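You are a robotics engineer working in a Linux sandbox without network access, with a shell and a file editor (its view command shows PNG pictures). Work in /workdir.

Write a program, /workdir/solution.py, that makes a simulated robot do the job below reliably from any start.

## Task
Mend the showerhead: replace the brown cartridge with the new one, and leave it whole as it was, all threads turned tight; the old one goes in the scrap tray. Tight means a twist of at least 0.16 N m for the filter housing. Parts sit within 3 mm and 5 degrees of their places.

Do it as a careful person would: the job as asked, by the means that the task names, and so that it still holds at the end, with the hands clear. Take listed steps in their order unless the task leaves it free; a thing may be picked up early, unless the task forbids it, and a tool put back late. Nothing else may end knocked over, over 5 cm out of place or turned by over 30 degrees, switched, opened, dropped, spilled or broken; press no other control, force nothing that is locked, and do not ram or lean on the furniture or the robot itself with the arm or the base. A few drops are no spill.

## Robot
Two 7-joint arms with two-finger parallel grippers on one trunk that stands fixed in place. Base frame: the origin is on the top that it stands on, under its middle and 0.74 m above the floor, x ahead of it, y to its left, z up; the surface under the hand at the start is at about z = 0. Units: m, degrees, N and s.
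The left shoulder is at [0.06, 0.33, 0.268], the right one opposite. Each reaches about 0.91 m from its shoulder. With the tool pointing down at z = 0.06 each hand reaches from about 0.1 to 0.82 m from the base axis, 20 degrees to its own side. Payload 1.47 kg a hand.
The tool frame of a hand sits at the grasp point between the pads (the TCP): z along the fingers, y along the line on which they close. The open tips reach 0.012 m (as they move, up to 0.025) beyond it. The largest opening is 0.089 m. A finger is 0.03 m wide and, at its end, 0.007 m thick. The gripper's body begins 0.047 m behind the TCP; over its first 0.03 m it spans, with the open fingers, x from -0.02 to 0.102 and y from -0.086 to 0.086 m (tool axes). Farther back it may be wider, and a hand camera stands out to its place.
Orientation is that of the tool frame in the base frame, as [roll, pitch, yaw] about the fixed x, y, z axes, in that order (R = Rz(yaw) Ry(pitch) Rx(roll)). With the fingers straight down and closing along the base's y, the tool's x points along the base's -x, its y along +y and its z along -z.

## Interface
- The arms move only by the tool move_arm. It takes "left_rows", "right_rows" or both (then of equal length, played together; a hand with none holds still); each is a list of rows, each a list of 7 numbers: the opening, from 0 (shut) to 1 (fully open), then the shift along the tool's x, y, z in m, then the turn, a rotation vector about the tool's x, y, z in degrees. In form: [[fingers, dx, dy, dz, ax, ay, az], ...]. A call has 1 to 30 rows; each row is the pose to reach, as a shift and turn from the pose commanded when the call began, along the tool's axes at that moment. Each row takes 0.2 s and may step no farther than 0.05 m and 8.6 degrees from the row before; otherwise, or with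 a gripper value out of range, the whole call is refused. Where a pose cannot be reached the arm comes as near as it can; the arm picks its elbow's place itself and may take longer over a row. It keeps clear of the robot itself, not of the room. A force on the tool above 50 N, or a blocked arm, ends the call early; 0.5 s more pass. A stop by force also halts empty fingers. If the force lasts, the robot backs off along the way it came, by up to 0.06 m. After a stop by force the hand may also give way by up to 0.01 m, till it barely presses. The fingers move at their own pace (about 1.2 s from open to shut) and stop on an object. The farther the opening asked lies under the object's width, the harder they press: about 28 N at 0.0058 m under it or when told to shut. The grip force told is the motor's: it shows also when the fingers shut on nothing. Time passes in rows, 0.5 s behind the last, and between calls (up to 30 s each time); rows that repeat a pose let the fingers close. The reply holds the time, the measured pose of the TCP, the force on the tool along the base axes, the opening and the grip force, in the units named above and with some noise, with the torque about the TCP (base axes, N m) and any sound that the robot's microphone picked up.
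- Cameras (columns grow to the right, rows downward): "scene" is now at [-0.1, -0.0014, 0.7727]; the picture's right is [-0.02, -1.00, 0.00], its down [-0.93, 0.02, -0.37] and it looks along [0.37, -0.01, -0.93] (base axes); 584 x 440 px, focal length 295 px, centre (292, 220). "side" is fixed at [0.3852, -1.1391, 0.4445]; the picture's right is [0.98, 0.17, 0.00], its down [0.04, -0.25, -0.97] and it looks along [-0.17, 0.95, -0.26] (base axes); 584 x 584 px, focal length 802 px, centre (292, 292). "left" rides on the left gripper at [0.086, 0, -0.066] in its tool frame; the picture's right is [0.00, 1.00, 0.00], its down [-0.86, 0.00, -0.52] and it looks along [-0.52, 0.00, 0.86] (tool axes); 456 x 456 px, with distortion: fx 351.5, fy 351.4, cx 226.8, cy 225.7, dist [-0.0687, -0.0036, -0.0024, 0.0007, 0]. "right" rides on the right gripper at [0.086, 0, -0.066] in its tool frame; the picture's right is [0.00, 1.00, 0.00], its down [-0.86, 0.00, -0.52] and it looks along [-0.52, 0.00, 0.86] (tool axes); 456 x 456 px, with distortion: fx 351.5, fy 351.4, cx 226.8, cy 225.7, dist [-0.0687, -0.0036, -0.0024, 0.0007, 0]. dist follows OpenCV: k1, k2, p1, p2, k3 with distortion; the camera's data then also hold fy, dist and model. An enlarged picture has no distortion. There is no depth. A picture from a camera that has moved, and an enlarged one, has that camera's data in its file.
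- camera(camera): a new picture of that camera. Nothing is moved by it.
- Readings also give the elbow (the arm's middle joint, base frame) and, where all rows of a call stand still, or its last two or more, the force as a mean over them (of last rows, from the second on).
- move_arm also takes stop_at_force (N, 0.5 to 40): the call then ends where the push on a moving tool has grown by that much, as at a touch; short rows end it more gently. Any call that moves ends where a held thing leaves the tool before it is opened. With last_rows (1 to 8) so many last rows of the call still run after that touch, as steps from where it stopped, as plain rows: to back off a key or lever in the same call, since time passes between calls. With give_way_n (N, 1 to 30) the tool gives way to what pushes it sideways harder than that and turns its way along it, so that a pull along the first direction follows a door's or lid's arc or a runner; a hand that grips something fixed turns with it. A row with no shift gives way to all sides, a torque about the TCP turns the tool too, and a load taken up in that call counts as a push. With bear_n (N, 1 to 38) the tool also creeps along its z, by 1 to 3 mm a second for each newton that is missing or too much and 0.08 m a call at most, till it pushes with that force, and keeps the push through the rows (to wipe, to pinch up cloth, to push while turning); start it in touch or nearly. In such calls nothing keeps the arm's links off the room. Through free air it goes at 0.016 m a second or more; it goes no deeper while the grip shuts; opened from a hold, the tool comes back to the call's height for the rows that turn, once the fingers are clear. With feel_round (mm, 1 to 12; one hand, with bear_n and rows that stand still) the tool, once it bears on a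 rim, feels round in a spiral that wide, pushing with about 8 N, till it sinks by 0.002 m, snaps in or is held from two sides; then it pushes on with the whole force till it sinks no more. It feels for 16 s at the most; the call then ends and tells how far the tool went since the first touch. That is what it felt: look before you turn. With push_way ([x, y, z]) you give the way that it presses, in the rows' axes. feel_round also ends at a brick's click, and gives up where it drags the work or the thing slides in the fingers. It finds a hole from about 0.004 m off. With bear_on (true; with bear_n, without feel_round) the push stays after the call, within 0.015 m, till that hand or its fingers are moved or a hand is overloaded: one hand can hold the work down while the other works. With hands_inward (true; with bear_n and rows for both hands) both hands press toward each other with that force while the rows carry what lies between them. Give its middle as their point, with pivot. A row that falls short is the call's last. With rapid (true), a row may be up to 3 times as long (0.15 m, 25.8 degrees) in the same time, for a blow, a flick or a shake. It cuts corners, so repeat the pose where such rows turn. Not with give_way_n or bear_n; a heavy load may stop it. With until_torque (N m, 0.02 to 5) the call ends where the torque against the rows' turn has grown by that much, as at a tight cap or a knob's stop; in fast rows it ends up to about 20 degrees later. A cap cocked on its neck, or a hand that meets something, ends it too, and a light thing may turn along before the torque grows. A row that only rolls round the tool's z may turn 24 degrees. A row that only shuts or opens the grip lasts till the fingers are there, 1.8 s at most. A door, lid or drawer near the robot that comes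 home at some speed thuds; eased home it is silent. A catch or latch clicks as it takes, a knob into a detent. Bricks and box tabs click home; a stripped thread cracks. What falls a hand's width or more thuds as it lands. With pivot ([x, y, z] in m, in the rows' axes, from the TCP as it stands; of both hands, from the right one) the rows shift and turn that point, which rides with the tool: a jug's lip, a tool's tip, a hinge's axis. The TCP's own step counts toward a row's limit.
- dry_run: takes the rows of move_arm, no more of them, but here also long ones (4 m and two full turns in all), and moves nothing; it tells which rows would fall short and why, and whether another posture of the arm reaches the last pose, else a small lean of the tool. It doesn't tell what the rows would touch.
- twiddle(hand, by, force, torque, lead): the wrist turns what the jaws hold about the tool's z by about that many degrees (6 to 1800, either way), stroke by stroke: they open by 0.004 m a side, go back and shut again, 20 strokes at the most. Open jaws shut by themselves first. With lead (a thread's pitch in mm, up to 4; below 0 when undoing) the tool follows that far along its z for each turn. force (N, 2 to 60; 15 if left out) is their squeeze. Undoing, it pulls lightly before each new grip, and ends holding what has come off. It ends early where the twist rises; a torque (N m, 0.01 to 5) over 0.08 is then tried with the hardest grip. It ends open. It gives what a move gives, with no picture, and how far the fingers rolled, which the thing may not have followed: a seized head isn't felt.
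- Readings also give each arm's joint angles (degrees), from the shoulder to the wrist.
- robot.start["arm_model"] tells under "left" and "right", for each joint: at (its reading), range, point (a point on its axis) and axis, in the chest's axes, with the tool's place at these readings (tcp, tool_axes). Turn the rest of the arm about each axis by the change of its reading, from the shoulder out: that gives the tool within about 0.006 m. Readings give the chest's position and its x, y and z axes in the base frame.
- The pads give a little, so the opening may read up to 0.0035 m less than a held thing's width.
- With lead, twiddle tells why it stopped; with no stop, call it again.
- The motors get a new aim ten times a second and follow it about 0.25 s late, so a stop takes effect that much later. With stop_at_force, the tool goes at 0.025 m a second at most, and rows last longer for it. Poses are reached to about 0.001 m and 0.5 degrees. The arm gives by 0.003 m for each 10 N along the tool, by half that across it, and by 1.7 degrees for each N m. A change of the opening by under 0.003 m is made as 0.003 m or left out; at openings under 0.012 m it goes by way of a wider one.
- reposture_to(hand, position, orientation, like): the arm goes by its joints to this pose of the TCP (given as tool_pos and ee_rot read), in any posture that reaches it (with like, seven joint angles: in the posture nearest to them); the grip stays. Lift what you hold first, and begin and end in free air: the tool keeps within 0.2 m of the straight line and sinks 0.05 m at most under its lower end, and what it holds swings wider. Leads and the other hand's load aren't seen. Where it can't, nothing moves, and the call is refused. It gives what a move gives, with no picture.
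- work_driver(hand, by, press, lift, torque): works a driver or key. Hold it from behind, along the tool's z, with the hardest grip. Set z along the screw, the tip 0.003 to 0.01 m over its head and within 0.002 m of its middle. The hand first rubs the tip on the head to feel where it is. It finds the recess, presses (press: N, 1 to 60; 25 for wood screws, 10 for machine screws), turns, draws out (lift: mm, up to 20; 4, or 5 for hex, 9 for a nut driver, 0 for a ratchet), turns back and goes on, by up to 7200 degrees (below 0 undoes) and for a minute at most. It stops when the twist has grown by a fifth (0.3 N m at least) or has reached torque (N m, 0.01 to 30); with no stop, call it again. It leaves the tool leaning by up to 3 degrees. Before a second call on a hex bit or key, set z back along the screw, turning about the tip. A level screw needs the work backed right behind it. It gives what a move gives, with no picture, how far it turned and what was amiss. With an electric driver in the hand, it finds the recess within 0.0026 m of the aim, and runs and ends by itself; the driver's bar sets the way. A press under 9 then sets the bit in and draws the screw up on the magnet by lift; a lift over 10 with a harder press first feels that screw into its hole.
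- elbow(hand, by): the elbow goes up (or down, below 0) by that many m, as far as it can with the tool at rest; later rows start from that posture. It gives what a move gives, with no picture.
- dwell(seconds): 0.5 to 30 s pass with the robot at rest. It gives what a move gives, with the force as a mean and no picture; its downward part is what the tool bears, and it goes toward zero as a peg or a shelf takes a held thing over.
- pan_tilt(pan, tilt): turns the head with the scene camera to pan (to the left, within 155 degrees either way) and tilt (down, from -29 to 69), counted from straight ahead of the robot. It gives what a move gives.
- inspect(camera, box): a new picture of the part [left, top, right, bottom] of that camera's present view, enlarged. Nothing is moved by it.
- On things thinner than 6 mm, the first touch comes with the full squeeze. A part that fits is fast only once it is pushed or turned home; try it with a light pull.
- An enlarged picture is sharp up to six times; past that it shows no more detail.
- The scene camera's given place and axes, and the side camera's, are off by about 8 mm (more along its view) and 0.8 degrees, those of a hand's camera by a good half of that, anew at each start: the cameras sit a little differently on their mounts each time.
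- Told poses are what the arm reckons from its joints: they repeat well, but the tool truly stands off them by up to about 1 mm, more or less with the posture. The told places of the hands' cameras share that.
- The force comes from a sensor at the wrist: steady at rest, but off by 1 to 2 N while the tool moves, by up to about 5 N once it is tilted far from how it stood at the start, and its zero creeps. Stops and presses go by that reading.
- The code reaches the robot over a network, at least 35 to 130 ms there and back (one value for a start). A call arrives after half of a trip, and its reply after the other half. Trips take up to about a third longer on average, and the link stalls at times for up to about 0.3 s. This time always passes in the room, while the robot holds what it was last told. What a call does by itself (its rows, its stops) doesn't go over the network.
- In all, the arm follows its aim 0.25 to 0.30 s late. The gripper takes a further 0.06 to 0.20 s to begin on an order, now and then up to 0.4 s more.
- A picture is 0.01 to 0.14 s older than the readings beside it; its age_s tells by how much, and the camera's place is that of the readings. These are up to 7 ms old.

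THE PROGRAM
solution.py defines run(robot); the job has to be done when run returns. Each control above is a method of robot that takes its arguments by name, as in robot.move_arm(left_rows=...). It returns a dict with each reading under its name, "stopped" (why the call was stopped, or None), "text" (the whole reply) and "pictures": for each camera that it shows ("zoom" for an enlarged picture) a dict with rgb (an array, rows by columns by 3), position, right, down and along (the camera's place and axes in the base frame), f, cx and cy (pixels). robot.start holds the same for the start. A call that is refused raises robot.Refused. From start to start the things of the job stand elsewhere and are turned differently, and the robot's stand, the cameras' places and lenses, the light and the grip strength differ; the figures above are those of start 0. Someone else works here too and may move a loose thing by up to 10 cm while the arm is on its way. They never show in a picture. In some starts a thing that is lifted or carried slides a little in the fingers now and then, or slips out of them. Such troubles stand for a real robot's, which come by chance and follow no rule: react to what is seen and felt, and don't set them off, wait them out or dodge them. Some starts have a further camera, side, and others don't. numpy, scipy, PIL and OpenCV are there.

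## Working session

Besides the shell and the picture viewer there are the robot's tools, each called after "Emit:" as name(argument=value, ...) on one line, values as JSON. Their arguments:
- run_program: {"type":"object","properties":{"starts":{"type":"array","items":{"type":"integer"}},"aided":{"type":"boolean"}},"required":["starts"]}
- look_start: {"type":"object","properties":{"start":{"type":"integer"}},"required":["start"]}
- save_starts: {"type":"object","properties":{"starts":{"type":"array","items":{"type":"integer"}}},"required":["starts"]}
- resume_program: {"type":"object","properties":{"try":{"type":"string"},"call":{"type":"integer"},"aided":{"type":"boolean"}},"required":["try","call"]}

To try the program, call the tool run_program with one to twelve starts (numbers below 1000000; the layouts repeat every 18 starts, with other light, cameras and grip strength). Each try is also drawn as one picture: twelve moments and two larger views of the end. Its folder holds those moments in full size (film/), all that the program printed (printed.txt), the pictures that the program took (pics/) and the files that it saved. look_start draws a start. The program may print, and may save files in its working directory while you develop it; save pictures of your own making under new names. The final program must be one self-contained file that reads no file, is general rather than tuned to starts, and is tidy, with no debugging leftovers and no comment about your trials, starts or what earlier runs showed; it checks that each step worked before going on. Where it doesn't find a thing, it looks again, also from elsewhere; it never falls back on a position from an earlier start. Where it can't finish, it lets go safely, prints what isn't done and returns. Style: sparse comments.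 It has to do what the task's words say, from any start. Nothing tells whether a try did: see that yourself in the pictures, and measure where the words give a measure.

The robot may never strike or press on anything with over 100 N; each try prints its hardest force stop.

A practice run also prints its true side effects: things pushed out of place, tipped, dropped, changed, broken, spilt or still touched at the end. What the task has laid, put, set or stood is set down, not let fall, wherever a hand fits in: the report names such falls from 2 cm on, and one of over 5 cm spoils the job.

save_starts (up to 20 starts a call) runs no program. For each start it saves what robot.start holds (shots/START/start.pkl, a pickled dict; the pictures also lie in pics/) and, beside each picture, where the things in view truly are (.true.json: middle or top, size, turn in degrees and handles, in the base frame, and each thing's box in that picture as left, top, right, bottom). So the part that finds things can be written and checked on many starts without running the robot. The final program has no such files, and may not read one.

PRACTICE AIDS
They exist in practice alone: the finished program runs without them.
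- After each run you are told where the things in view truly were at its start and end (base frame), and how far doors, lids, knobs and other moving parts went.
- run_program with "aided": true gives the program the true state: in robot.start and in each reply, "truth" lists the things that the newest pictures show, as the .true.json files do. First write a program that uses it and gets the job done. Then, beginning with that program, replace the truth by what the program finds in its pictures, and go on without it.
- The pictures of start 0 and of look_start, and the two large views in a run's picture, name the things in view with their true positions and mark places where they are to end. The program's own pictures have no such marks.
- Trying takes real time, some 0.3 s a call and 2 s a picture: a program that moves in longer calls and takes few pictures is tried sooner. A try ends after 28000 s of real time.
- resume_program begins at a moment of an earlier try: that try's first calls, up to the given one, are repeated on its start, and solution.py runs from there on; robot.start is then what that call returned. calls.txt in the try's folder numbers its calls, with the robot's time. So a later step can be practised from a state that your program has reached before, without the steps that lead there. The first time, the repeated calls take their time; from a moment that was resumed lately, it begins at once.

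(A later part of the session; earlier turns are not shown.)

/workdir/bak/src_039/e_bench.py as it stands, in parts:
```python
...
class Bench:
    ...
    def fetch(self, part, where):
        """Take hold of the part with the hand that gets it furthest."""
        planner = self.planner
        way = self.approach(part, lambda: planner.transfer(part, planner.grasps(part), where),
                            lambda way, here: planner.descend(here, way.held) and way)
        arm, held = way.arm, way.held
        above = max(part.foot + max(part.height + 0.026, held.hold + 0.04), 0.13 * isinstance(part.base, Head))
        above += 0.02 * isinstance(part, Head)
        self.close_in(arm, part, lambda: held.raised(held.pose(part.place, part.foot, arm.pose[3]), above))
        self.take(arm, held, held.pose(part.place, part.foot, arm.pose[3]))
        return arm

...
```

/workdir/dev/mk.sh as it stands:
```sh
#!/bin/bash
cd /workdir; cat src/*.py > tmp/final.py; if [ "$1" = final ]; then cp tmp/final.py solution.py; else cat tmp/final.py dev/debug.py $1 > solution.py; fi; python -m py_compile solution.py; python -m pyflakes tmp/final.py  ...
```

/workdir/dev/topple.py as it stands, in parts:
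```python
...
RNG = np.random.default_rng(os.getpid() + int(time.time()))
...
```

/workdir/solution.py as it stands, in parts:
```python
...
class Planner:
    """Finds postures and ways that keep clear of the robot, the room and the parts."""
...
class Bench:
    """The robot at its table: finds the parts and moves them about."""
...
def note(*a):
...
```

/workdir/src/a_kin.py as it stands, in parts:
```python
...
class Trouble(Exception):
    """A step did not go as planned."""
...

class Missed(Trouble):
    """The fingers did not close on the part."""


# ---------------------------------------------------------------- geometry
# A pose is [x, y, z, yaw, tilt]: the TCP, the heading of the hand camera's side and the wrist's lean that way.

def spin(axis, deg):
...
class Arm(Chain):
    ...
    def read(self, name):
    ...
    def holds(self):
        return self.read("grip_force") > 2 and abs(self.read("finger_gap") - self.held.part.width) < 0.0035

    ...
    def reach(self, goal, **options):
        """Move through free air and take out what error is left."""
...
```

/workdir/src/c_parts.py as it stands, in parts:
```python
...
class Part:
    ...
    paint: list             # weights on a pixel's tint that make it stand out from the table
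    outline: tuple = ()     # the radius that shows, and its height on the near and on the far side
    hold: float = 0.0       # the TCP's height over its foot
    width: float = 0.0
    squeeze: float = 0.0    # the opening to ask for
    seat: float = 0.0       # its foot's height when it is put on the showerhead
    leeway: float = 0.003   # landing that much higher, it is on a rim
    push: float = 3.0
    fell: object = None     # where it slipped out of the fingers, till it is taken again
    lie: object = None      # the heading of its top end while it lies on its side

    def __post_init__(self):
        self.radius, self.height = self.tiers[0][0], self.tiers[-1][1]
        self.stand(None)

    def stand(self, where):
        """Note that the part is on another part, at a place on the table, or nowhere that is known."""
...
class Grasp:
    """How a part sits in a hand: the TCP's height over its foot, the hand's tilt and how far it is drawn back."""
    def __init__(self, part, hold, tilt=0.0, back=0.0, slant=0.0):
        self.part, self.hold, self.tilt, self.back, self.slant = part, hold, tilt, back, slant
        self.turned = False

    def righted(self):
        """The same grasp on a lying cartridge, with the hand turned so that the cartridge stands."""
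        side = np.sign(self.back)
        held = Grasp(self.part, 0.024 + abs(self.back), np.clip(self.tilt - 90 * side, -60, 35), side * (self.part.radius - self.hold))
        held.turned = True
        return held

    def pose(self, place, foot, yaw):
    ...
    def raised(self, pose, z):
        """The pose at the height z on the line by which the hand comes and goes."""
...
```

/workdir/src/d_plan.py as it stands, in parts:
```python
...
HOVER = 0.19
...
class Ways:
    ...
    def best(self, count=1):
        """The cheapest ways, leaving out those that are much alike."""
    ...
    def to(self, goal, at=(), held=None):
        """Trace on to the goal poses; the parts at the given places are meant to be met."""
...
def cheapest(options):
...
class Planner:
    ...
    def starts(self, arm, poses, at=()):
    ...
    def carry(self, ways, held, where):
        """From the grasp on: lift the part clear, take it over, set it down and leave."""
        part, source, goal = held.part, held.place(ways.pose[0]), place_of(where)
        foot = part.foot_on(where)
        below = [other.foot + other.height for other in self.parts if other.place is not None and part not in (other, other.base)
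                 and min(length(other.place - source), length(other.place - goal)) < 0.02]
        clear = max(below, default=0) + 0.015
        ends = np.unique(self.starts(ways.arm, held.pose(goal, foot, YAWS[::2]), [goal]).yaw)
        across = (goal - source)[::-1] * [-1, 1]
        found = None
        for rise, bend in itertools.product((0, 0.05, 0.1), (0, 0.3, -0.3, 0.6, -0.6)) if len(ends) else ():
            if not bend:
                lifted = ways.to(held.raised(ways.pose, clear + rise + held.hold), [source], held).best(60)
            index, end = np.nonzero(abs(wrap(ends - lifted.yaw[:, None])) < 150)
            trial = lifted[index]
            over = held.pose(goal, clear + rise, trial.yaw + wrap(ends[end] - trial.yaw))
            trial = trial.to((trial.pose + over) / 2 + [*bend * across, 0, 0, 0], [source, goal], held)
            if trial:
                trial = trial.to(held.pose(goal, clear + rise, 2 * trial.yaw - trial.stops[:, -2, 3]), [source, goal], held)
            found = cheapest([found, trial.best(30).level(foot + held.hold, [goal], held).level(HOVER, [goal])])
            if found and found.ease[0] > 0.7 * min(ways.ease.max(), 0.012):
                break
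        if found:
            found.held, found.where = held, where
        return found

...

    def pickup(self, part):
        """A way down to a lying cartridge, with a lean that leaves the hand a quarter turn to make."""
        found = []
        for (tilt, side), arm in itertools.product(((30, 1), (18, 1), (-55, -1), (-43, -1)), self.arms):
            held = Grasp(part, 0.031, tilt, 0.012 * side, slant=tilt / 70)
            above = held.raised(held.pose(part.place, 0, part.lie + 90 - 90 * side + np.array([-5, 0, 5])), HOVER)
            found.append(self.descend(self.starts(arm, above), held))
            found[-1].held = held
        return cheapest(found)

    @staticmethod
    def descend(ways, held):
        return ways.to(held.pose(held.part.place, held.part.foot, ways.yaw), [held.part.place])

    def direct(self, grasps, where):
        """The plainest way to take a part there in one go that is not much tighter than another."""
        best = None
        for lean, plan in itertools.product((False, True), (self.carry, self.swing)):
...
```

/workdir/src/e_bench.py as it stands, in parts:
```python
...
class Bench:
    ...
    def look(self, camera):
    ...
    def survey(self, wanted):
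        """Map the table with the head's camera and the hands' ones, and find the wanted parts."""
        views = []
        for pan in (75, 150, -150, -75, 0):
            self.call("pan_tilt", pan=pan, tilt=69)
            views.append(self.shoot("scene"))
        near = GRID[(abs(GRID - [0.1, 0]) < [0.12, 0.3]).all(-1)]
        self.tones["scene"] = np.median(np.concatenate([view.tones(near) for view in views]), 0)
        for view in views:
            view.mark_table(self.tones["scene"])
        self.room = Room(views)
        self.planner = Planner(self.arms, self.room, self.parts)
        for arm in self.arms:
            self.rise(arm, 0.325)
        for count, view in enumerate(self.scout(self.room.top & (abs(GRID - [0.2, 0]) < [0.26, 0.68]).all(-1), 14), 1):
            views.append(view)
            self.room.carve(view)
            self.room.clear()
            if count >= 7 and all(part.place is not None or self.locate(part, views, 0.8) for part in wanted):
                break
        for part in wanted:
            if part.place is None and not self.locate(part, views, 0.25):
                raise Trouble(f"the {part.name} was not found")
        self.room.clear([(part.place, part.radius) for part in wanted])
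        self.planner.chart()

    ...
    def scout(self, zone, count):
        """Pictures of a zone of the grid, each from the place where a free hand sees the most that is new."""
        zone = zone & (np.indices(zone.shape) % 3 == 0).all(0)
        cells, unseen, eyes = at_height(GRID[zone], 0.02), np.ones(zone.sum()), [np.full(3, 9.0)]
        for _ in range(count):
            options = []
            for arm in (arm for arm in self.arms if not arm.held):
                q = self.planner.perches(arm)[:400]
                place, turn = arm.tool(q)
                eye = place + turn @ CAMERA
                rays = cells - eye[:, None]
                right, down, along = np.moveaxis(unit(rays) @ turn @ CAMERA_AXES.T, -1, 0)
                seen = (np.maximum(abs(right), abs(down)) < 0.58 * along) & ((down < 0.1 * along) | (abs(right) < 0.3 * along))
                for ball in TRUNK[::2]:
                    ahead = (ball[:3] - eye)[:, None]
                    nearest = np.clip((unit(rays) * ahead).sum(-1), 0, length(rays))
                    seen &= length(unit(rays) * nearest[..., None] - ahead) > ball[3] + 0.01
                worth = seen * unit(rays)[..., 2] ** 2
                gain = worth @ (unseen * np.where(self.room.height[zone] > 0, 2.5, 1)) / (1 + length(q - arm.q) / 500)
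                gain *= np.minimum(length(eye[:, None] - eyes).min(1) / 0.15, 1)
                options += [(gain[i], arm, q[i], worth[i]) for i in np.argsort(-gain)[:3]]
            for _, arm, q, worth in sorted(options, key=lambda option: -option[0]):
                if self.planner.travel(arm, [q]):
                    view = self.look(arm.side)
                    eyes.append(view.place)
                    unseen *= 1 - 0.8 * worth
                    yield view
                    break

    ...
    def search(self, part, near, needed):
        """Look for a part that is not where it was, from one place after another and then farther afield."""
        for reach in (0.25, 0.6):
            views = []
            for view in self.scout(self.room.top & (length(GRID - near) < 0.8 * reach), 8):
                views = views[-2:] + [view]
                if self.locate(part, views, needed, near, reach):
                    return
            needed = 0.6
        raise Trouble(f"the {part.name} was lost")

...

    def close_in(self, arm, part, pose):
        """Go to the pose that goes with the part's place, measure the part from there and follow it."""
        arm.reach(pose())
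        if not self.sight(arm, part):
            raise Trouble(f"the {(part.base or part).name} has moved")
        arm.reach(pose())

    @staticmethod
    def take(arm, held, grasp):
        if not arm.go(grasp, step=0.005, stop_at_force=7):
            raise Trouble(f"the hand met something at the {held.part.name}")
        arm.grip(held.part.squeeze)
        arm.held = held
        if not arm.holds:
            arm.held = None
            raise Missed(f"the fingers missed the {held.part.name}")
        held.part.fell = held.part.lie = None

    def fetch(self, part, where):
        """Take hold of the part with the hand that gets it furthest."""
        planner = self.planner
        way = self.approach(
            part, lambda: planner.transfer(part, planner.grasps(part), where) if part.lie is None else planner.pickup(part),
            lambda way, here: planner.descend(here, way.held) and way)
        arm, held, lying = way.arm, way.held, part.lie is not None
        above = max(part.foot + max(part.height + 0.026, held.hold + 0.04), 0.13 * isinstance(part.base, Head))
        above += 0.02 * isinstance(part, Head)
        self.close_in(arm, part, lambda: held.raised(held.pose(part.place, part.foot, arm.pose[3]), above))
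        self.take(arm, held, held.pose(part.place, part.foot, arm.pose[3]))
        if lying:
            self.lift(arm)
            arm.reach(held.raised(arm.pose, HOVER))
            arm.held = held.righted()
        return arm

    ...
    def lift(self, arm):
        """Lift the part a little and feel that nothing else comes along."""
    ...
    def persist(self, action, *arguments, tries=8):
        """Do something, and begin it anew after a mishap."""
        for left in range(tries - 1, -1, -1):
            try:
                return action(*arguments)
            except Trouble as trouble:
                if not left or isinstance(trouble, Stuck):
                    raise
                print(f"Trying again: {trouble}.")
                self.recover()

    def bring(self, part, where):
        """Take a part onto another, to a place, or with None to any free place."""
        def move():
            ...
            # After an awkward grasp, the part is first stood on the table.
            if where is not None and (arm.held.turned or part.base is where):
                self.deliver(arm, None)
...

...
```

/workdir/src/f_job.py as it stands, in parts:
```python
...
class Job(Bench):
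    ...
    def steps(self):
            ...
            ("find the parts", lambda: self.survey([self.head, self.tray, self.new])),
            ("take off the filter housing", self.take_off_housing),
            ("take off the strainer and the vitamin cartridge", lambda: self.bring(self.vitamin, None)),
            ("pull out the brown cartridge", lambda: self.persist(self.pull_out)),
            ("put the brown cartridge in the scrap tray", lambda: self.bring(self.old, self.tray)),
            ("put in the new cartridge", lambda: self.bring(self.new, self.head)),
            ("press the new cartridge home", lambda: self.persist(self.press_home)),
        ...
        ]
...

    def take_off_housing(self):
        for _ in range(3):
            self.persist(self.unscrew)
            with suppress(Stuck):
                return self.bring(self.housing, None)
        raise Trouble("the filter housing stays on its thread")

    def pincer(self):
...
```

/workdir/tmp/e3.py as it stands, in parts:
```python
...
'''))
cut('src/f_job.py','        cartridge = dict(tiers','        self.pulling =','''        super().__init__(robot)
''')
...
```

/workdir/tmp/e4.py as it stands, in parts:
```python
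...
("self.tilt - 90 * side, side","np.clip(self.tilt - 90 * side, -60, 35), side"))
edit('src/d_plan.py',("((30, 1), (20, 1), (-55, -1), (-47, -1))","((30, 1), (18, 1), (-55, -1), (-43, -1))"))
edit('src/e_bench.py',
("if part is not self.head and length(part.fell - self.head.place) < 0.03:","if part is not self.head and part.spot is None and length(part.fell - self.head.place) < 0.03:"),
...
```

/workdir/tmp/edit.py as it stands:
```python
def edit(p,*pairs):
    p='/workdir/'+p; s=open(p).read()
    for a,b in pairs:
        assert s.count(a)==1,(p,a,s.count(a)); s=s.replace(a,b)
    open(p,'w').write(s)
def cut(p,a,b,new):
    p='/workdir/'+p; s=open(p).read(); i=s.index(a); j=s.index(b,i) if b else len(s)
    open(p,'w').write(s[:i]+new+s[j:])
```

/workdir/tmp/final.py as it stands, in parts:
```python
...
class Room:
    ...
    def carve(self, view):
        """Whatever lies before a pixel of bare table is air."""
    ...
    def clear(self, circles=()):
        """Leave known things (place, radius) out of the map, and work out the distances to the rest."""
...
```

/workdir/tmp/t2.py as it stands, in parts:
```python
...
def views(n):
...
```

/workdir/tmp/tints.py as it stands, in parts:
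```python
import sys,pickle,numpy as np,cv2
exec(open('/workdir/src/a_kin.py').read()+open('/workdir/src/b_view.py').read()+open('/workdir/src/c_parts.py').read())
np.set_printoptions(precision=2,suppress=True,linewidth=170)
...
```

View /workdir/tmp/v.png

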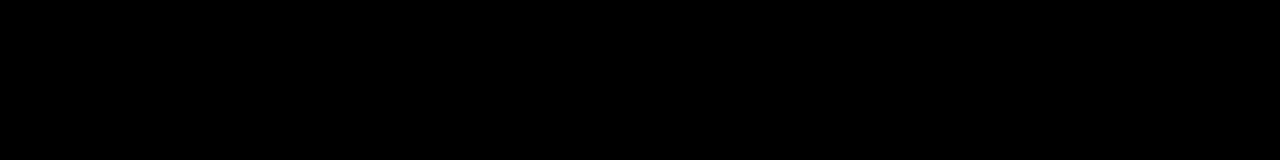

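```bash
cd /workdir && cat > tmp/e.py <<'EOF'
exec(open('/workdir/tmp/edit.py').read())
edit('src/a_kin.py',('''class Missed(Trouble):
    """The fingers did not close on the part."""
''','''class Missed(Trouble):
    """The fingers did not close on the part."""


class Lost(Trouble):
    """A part shows nowhere."""
'''),("- self.held.part.width) < 0.0035","- self.held.width) < 0.0035"))
edit('src/c_parts.py',('''        self.turned = False
''','''        self.width = part.width
'''),('''        held = Grasp(self.part, 0.024 + abs(self.back), np.clip(self.tilt - 90 * side, -60, 35), side * (self.part.radius - self.hold))
        held.turned = True
        return held
''','''        tilt = np.clip(self.tilt - 90 * side, -60, 35)
        return Grasp(self.part, 0.024 + abs(self.back), tilt, side * (self.part.radius - self.hold))
'''),("till it is taken again","till it is taken upright again"))
cut('src/d_plan.py','    def pickup(self, part):','    @staticmethod\n    def descend','''    def pickup(self, part):
        """A way down to a lying cartridge: with a lean that lets the hand stand it up, or else upright to move it clear."""
        leaning = [(30, 0, 0.012), (18, 0, 0.012), (-55, 180, -0.012), (-43, 180, -0.012)]
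        upright = [(0, 90, 0), (0, 270, 0), *itertools.product([0], (0, 180), (-0.012, 0.012))]
        for options in (leaning, upright):
            found = []
            for (tilt, turn, back), arm in itertools.product(options, self.arms):
                held = Grasp(part, 0.031, tilt, back, slant=tilt / 70)
                held.width = part.height if turn % 180 else part.width
                above = held.raised(held.pose(part.place, 0, part.lie + turn + np.array([-5, 0, 5])), HOVER)
                found.append(self.descend(self.starts(arm, above), held))
                found[-1].held = held
            if any(found):
                return cheapest(found)
        return None

''')
edit('src/d_plan.py',('''ways.to(held.raised(ways.pose, clear + rise + held.hold), [source], held).best(60)''','''ways.to(held.raised(ways.pose, clear + rise + held.hold), [source], held.slant and held).best(60)'''))
edit('src/e_bench.py',('''            views.append(view)
            self.room.carve(view)
            self.room.clear()
''','''            views.append(view)
'''),('''                    view = self.look(arm.side)
                    eyes''','''                    view = self.look(arm.side)
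                    self.room.carve(view)
                    self.room.clear()
                    eyes'''),
('''raise Trouble(f"the {part.name} was lost")''','''raise Lost(f"the {part.name} was lost")'''),
('''        held.part.fell = held.part.lie = None
''',''),
('''        arm, held, lying = way.arm, way.held, part.lie is not None
''','''        arm, held = way.arm, way.held
'''),
('''        if lying:
            self.lift(arm)
            arm.reach(held.raised(arm.pose, HOVER))
            arm.held = held.righted()
''','''        if part.lie is None:
            part.fell = None
        else:
            part.lie = None
            self.lift(arm)
            arm.reach(held.raised(arm.pose, HOVER))
            arm.held = held.righted() if held.tilt else held
'''),
('''        for left in range(tries - 1, -1, -1):
            try:
                return action(*arguments)
            except Trouble as trouble:
                if not left or isinstance(trouble, Stuck):
''','''        self.planner.shunned.clear()
        for left in range(tries - 1, -1, -1):
            try:
                return action(*arguments)
            except Trouble as trouble:
                if not left or isinstance(trouble, (Stuck, Lost)):
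'''),
("(arm.held.turned or part.base is where)","(part.fell is not None or part.base is where)"))
edit('src/f_job.py',('''("take off the filter housing", self.take_off_housing),''','''("take off the filter housing", lambda: self.take_off(self.housing, self.unscrew, None)),'''),
('''            ("pull out the brown cartridge", lambda: self.persist(self.pull_out)),
            ("put the brown cartridge in the scrap tray", lambda: self.bring(self.old, self.tray)),
''','''            ("put the brown cartridge in the scrap tray", lambda: self.take_off(self.old, self.pull_out, self.tray)),
'''),
('''    def take_off_housing(self):
        for _ in range(3):
            self.persist(self.unscrew)
            with suppress(Stuck):
                return self.bring(self.housing, None)
        raise Trouble("the filter housing stays on its thread")
''','''    def take_off(self, part, loosen, where):
        for _ in range(3):
            self.persist(loosen)
            with suppress(Stuck):
                return self.bring(part, where)
        raise Trouble(f"the {part.name} does not come off")
'''))
EOF
python tmp/e.py; cat dev/sim.py | head -150; cat dev/simall.sh
```

```text
"""offline kinematic run of the whole job: python dev/sim.py n [n...]"""
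from load import *
import time, fake, traceback
g=globals(); source(g)
T0=time.process_time()
class Kin:
    class Refused(Exception): pass
    def __init__(s,st,rd):
        s.start=st; s.ch={k:Chain(k,st['arm_model'][k]['range']) for k in('left','right')}
        s.q={k:np.array(rd[k+'_joint angles'],float) for k in s.ch}; s.n=0; s.rng=np.random.default_rng(1); s.gap={k:0.089 for k in s.ch}
    def reply(s):
        s.n+=1; r=dict(stopped=None,text='')
        for k,c in s.ch.items():
            p,R=c.tool(s.q[k]); r[k+'_tool_pos']=p; r[k+'_ee_rot']=Rotation.from_matrix(R).as_euler('xyz',degrees=True); r[k+'_joint angles']=s.q[k].copy()
            r[k+'_force']=np.zeros(3); r[k+'_ft_torque']=np.zeros(3); r[k+'_finger_gap']=s.gap[k]; r[k+'_grip_force']=28
        return r
    def move_arm(s,**k):
        for side,c in s.ch.items():
            rows=k.get(side+'_rows')
            if rows:
                p,R=c.tool(s.q[side])
                for row in rows:
                    R2=R@Rotation.from_rotvec(row[4:],degrees=True).as_matrix()
                    pose=np.array([*(p+R@row[1:4]),math.degrees(math.atan2(R2[0,1],-R2[1,1])),math.degrees(math.atan2(-R2[2,0],-R2[2,2]))])
                    for _ in range(2): s.q[side]=c.follow(s.q[side],pose)
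                    if c.slack(s.q[side])<2: print('   !! joint limit',side,s.q[side].round())
        return s.reply()
    def reposture_to(s,hand,position,orientation,like):
        c=s.ch[hand]; q=np.array(like); p,R=c.tool(q)
        s.q[hand]=q; return s.reply()
    def dwell(s,**k): return s.reply()
def wrapm(cls,name,after):
    f=getattr(cls,name)
    def h(self,*a,**k):
        t=time.process_time(); r=f(self,*a,**k); after(self,a,r,time.process_time()-t); return r
    setattr(cls,name,h)
V=len(sys.argv)>1 and sys.argv[-1]=='v'
def routed(s,a,r,t):
    if r is None or t>1.5: print('   route',a[0].side,None if r is None else len(r),'%.1fs'%t,a[0].q.round(),np.array(a[1])[:1].round(),len(a[1]))
    if r is None: pickle.dump((N,[x.q for x in s.arms],[(p.place,p.foot) for p in s.parts],a[0].side,a[1]),open('/workdir/tmp/fail_%d_%d.pkl'%(N,s.arms[0].robot.n),'wb'))
wrapm(Planner,'route',routed)
wrapm(Planner,'transfer',lambda s,a,r,t: (V or t>8 or not r or r.ease[0]<0.006) and print('  transfer',a[0].name,r and (r.arm.side,getattr(r.where,'name',r.where),'tilt',r.held.tilt,'swing'*bool(r.onward),'ease %.3f'%r.ease[0]),'%.1fs'%t))
def land(a,z,f,d=0): a.level(z); return z
Arm.land=land; Arm.bear=lambda *a:True
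def grip(a,o):
    a.opening=o; a.robot.gap[a.side]=o if o>0.045 else 0.0575; a.call('dwell'); return a.robot.gap[a.side]
Arm.grip=grip; Arm.holds=True; Bench.look=lambda *a:None; Bench.find=lambda *a,**k:1; Vitamin.hub=lambda *a:1; Bench.sight=lambda *a,**k:True
_p=print
def print(*a,**k):
    if a and isinstance(a[0],str) and a[0] in('landed','break','fork','gap','pull','pulled','home','snug','tight'): return
    _p(*a,flush=True,**k)
def job_for(n):
    global N; N=n
    st,rd,arms,room,Vs=fake.world(g,n)
    robot=Kin(st,st); job=Job(robot); job.call('dwell')
    for a in job.arms: a.tare()
    def survey(wanted):
        job.room=room
        for p in wanted: p.stand(np.array(LAY[n][p.name]))
        room.clear([(p.place,p.radius) for p in wanted])
        job.planner=Planner(job.arms,room,job.parts)
        for a in job.arms: job.rise(a,0.325)
        t=time.process_time(); job.planner.chart(); V and print('chart',len(job.planner.places),time.process_time()-t)
    job.survey=survey
    return job
if __name__=='__main__':
  for n in [int(x) for x in sys.argv[1:] if x!='v']:
    t=time.process_time(); job=job_for(n); print('== layout',n)
    job.screw_on=lambda: job.release(job.over_housing()[0])
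    job.unscrew=lambda:(job.make_room(),print('  bench',job.home,job.bench),job.screw_on())
    try:
        for name,step in job.steps():
            if V: print(' ',name)
            step()
        print('   done %.0fs'%(time.process_time()-t))
    except Trouble as e: print('   FAILED',name,e)
#!/bin/bash
cd /workdir/dev; export OMP_NUM_THREADS=1 OPENBLAS_NUM_THREADS=1; rm -f ../tmp/fail_*.pkl ../tmp/sim_*.txt
echo ${@:-0 1 2 3 4 5 6 7 8 9 10 11 12 13 14 15 16 17} | tr ' ' '\n' | xargs -P2 -I{} sh -c 'timeout 400 python sim.py {} > ../tmp/sim_{}.txt 2>&1'
for n in ${@:-0 1 2 3 4 5 6 7 8 9 10 11 12 13 14 15 16 17}; do sed 's/array//g; s/  */ /g' ../tmp/sim_$n.txt | cut -c1-190 | uniq | head -14; done
```

```bash
cd /workdir && dev/simall.sh 0 6 11 7; cat >> dev/topple.py <<'EOF'
_pickup, RELAY = Planner.pickup, {"brown cartridge": RNG.random() < 0.5, "new cartridge": RNG.random() < 0.5}
def pickup(self, part):
    if RELAY[part.name]:
        self.starts = lambda arm, poses, at=(): Planner.starts(self, arm, poses, at)[:0 if poses[0, 4] else None]
    try: return _pickup(self, part)
    finally: vars(self).pop("starts", None)
Planner.pickup = pickup
_take = Bench.take
def take(arm, held, grasp):
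    _take(arm, held, grasp)
    if held.part.lie is not None:
        RELAY[held.part.name] = False; note("#%d took lying" % SPY.n, held.tilt, held.width, held.back, arm.read("finger_gap"))
Bench.take = staticmethod(take)
EOF
dev/mk.sh dev/topple.py; tail -5 solution.py
```

```text
== layout 0
 bench None [ 0.208 -0.071]
 transfer new cartridge ('left', ([ 0.1 , -0.17]), 'tilt', 30, 'swing', 'ease 0.015') 9.7s
 done 45s
== layout 6
 bench None [ 0.181 -0.111]
 done 26s
== layout 11
 bench None [ 0.161 -0.027]
 done 26s
== layout 7
 bench None [0.128 0.04 ]
 done 25s
1784 tmp/final.py
def take(arm, held, grasp):
    _take(arm, held, grasp)
    if held.part.lie is not None:
        RELAY[held.part.name] = False; note("#%d took lying" % SPY.n, held.tilt, held.width, held.back, arm.read("finger_gap"))
Bench.take = staticmethod(take)
```

Emit:
run_program(starts=[42,47,43,39,52,45,49,54], aided=true)

```text
start 42: the program ran to its end; ended at 859 s after 594 calls; force stops 0; side effects: none; picture: runs/043_start42/film.png
truly, at the start (base frame, m): spray head middle [0.181, -0.111, 0.028], turned -30.0 degrees; new cartridge middle [0.183, -0.36, 0.027], turned -92.0 degrees; filter housing middle [0.181, -0.111, 0.088], turned -30.0 degrees; scrap tray top [0.125, 0.106, 0.004], turned -95.0 degrees; leaflet middle [0.471, -0.222, 0.133], turned -98.0 degrees; pen pot middle [0.365, 0.13, 0.05], turned -97.0 degrees; face tissues box middle [0.585, -0.73, 0.06], turned -81.0 degrees; scrap tray middle [0.125, 0.106, 0.011], turned -95.0 degrees
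truly, at the end (base frame, m): spray head middle [0.184, -0.111, 0.028], turned -18.0 degrees; new cartridge middle [0.184, -0.111, 0.051], turned -97.0 degrees; vitamin cartridge middle [0.039, -0.169, 0.012], turned -28.0 degrees; strainer middle [0.039, -0.17, 0.026], turned -26.0 degrees; filter housing middle [0.251, -0.23, 0.044], turned 143.0 degrees; brown cartridge middle [0.124, 0.104, 0.031], turned -174.0 degrees; scrap tray top [0.125, 0.106, 0.004], turned -95.0 degrees; leaflet middle [0.471, -0.222, 0.133], turned -98.0 degrees; scrap tray middle [0.125, 0.106, 0.011], turned -95.0 degrees; pen pot middle [0.365, 0.13, 0.05], turned -97.0 degrees
#354 Trying again: the new cartridge slipped out of the fingers.
#588 Stopped: test over.

start 47: the program ran to its end; ended at 715 s after 353 calls; force stops 7, the hardest at 69 N; side effects: none; picture: runs/043_start47/film.png
truly, at the start (base frame, m): spray head middle [0.161, -0.027, 0.028], turned -90.0 degrees; new cartridge middle [0.182, -0.245, 0.027], turned -173.0 degrees; filter housing middle [0.161, -0.027, 0.088], turned -90.0 degrees; scrap tray top [0.227, 0.148, 0.004], turned -90.0 degrees; pen pot middle [0.365, 0.13, 0.05], turned -97.0 degrees; leaflet middle [0.473, -0.22, 0.133], turned -108.0 degrees; scrap tray middle [0.227, 0.148, 0.011], turned -90.0 degrees
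truly, at the end (base frame, m): spray head middle [0.33, 0.409, 0.028], turned 109.0 degrees; new cartridge middle [0.182, -0.245, 0.027], turned -173.0 degrees; filter housing middle [0.04, -0.141, 0.044], turned 74.0 degrees; brown cartridge middle [0.33, 0.409, 0.052], turned 104.0 degrees; scrap tray top [0.379, 0.53, 0.004], turned -110.0 degrees; scrap tray middle [0.379, 0.53, 0.011], turned -110.0 degrees; pen pot middle [0.585, 0.43, 0.05], turned -99.0 degrees; pen pot middle [0.365, 0.13, 0.05], turned -97.0 degrees
#305 Trying again: the right hand was stopped on its way.
#309 Trying again: the right hand was stopped on its way.
#313 Trying again: the right hand was stopped on its way.
#317 Trying again: the right hand was stopped on its way.
#321 Trying again: the right hand was stopped on its way.
#325 Trying again: the right hand was stopped on its way.
#329 Trying again: the right hand was stopped on its way.
#333 Stopped: the right hand was stopped on its way.

start 43: the program ran to its end; ended at 453 s after 304 calls; force stops 0; side effects: none; picture: runs/043_start43/film.png
truly, at the start (base frame, m): spray head middle [0.128, 0.04, 0.028], turned 108.0 degrees; new cartridge middle [0.046, 0.152, 0.027], turned -88.0 degrees; filter housing middle [0.128, 0.04, 0.088], turned 108.0 degrees; scrap tray top [0.079, -0.189, 0.004], turned 87.0 degrees
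truly, at the end (base frame, m): spray head middle [0.127, 0.041, 0.028], turned 128.0 degrees; new cartridge middle [0.046, 0.152, 0.027], turned -88.0 degrees; vitamin cartridge middle [0.132, 0.161, 0.012], turned 128.0 degrees; strainer middle [0.132, 0.161, 0.026], turned 125.0 degrees; filter housing middle [0.22, -0.05, 0.044], turned -133.0 degrees; brown cartridge middle [0.11, -0.084, 0.021], turned -139.0 degrees; scrap tray top [0.079, -0.189, 0.004], turned 87.0 degrees; scrap tray middle [0.079, -0.189, 0.011], turned 87.0 degrees; pen pot middle [-0.115, -0.18, 0.05], turned 83.0 degrees; leaflet middle [-0.184, 0.104, 0.133], turned 91.0 degrees
#267 Trying again: the brown cartridge slipped out of the fingers.
#274 Trying again: no hand can get at the brown cartridge.
#278 Trying again: no hand can get at the brown cartridge.
#282 Trying again: no hand can get at the brown cartridge.
#286 Trying again: no hand can get at the brown cartridge.
#290 Trying again: no hand can get at the brown cartridge.
#294 Trying again: no hand can get at the brown cartridge.
#298 Stopped: no hand can get at the brown cartridge.

start 39: the program ran to its end; ended at 516 s after 345 calls; force stops 0; side effects: none; picture: runs/043_start39/film.png
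truly, at the start (base frame, m): spray head middle [0.109, -0.151, 0.028], turned -122.0 degrees; new cartridge middle [0.254, -0.403, 0.027], turned 122.0 degrees; filter housing middle [0.109, -0.151, 0.088], turned -122.0 degrees; scrap tray top [0.211, 0.051, 0.004], turned -57.0 degrees; leaflet middle [0.469, -0.258, 0.133], turned -96.0 degrees; pen pot middle [0.365, 0.03, 0.05], turned -97.0 degrees; scrap tray middle [0.211, 0.051, 0.011], turned -57.0 degrees; face tissues box middle [0.585, -0.83, 0.06], turned -81.0 degrees
truly, at the end (base frame, m): spray head middle [0.111, -0.158, 0.028], turned -109.0 degrees; new cartridge middle [0.254, -0.403, 0.027], turned 122.0 degrees; vitamin cartridge middle [0.219, -0.169, 0.012], turned -108.0 degrees; strainer middle [0.219, -0.168, 0.026], turned -108.0 degrees; filter housing middle [0.219, -0.259, 0.044], turned -4.0 degrees; brown cartridge middle [0.114, -0.153, 0.073], turned -107.0 degrees; scrap tray top [0.211, 0.051, 0.004], turned -57.0 degrees; pen pot middle [0.365, 0.03, 0.05], turned -97.0 degrees; scrap tray middle [0.211, 0.051, 0.011], turned -57.0 degrees
#147 Trying again: the filter housing slipped out of the fingers.
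#260 Trying again: the brown cartridge slipped out of the fingers.
#339 Stopped: the brown cartridge was lost.

start 52: the program ran to its end; ended at 647 s after 462 calls; force stops 0; side effects: none; picture: runs/043_start52/film.png
truly, at the start (base frame, m): spray head middle [0.214, 0.213, 0.028], turned -123.0 degrees; new cartridge middle [0.158, -0.033, 0.027], turned -68.0 degrees; filter housing middle [0.214, 0.213, 0.088], turned -123.0 degrees; scrap tray top [0.181, 0.484, 0.004], turned -65.0 degrees; pen pot middle [0.365, 0.53, 0.05], turned -97.0 degrees; leaflet middle [0.461, 0.244, 0.133], turned -91.0 degrees; scrap tray middle [0.181, 0.484, 0.011], turned -65.0 degrees; face tissues box middle [0.585, -0.33, 0.06], turned -81.0 degrees; pen pot middle [0.585, 0.83, 0.05], turned -99.0 degrees
truly, at the end (base frame, m): spray head middle [0.213, 0.218, 0.028], turned -118.0 degrees; new cartridge middle [0.214, 0.219, 0.052], turned -109.0 degrees; vitamin cartridge middle [0.04, 0.16, 0.012], turned 158.0 degrees; strainer middle [0.04, 0.16, 0.026], turned 158.0 degrees; filter housing middle [0.249, 0.341, 0.044], turned 62.0 degrees; brown cartridge middle [0.18, 0.483, 0.031], turned -94.0 degrees; scrap tray top [0.181, 0.484, 0.004], turned -65.0 degrees; leaflet middle [0.461, 0.244, 0.133], turned -91.0 degrees; pen pot middle [0.365, 0.53, 0.05], turned -97.0 degrees; scrap tray middle [0.181, 0.484, 0.011], turned -65.0 degrees
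#295 Trying again: the new cartridge slipped out of the fingers.
#456 Stopped: test over.

start 45: the program ran to its end; ended at 817 s after 602 calls; force stops 0; side effects: none; picture: runs/043_start45/film.png
truly, at the start (base frame, m): spray head middle [0.157, -0.002, 0.028], turned 125.0 degrees; new cartridge middle [0.073, 0.169, 0.027], turned 23.0 degrees; filter housing middle [0.157, -0.002, 0.088], turned 125.0 degrees; scrap tray top [0.034, -0.188, 0.004], turned 90.0 degrees
truly, at the end (base frame, m): spray head middle [0.154, -0.002, 0.028], turned -138.0 degrees; new cartridge middle [0.067, 0.161, 0.02], turned -114.0 degrees; vitamin cartridge middle [0.19, 0.16, 0.012], turned -161.0 degrees; strainer middle [0.19, 0.159, 0.026], turned -161.0 degrees; filter housing middle [0.221, -0.109, 0.044], turned -87.0 degrees; brown cartridge middle [0.033, -0.192, 0.031], turned 67.0 degrees; scrap tray top [0.034, -0.188, 0.004], turned 90.0 degrees; leaflet middle [-0.204, 0.083, 0.133], turned 86.0 degrees; scrap tray middle [0.034, -0.188, 0.011], turned 90.0 degrees
#298 Trying again: the new cartridge slipped out of the fingers.
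#596 Stopped: the new cartridge would not go to its place.

start 49: the program ran to its end; ended at 594 s after 417 calls; force stops 0; side effects: none; picture: runs/043_start49/film.png
truly, at the start (base frame, m): spray head middle [0.195, -0.346, 0.028], turned -107.0 degrees; new cartridge middle [0.2, -0.459, 0.027], turned -6.0 degrees; filter housing middle [0.195, -0.346, 0.088], turned -107.0 degrees; scrap tray top [0.136, -0.121, 0.004], turned 12.0 degrees; pen pot middle [0.365, 0.03, 0.05], turned -97.0 degrees; leaflet middle [0.459, -0.3, 0.133], turned -107.0 degrees; scrap tray middle [0.136, -0.121, 0.011], turned 12.0 degrees
truly, at the end (base frame, m): spray head middle [0.188, 0.099, 0.028], turned 63.0 degrees; new cartridge middle [0.188, 0.099, 0.051], turned -114.0 degrees; vitamin cartridge middle [0.041, 0.16, 0.012], turned 87.0 degrees; strainer middle [0.041, 0.16, 0.026], turned 87.0 degrees; filter housing middle [0.251, 0.251, 0.044], turned -147.0 degrees; brown cartridge middle [0.132, -0.14, 0.025], turned -140.0 degrees; scrap tray top [0.135, -0.123, 0.004], turned 12.0 degrees; pen pot middle [0.585, 0.33, 0.05], turned -99.0 degrees; pen pot middle [0.365, 0.03, 0.05], turned -97.0 degrees; scrap tray middle [0.135, -0.123, 0.011], turned 12.0 degrees
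#287 Trying again: the brown cartridge slipped out of the fingers.
#323 Trying again: the brown cartridge slipped out of the fingers.
#411 Stopped: test over.

start 54: the program ran to its end; ended at 667 s after 413 calls; force stops 0; side effects: none; picture: runs/043_start54/film.png
truly, at the start (base frame, m): spray head middle [0.208, -0.071, 0.028], turned -42.0 degrees; new cartridge middle [0.134, -0.234, 0.027], turned -86.0 degrees; filter housing middle [0.208, -0.071, 0.088], turned -42.0 degrees; scrap tray top [0.171, 0.155, 0.004], turned -120.0 degrees; pen pot middle [0.365, 0.13, 0.05], turned -97.0 degrees; leaflet middle [0.475, -0.182, 0.133], turned -101.0 degrees; scrap tray middle [0.171, 0.155, 0.011], turned -120.0 degrees
truly, at the end (base frame, m): spray head middle [0.207, -0.073, 0.028], turned -32.0 degrees; new cartridge middle [0.207, -0.072, 0.051], turned 46.0 degrees; vitamin cartridge middle [0.25, -0.23, 0.012], turned -8.0 degrees; strainer middle [0.25, -0.23, 0.026], turned -8.0 degrees; filter housing middle [0.1, -0.11, 0.044], turned 105.0 degrees; brown cartridge middle [0.171, 0.155, 0.031], turned -20.0 degrees; scrap tray top [0.171, 0.155, 0.004], turned -120.0 degrees; pen pot middle [0.365, 0.13, 0.05], turned -97.0 degrees; leaflet middle [0.475, -0.182, 0.133], turned -101.0 degrees; scrap tray middle [0.171, 0.155, 0.011], turned -120.0 degrees; pen pot middle [0.585, 0.43, 0.05], turned -99.0 degrees
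#280 Trying again: the new cartridge has moved.
#407 Stopped: test over.
```

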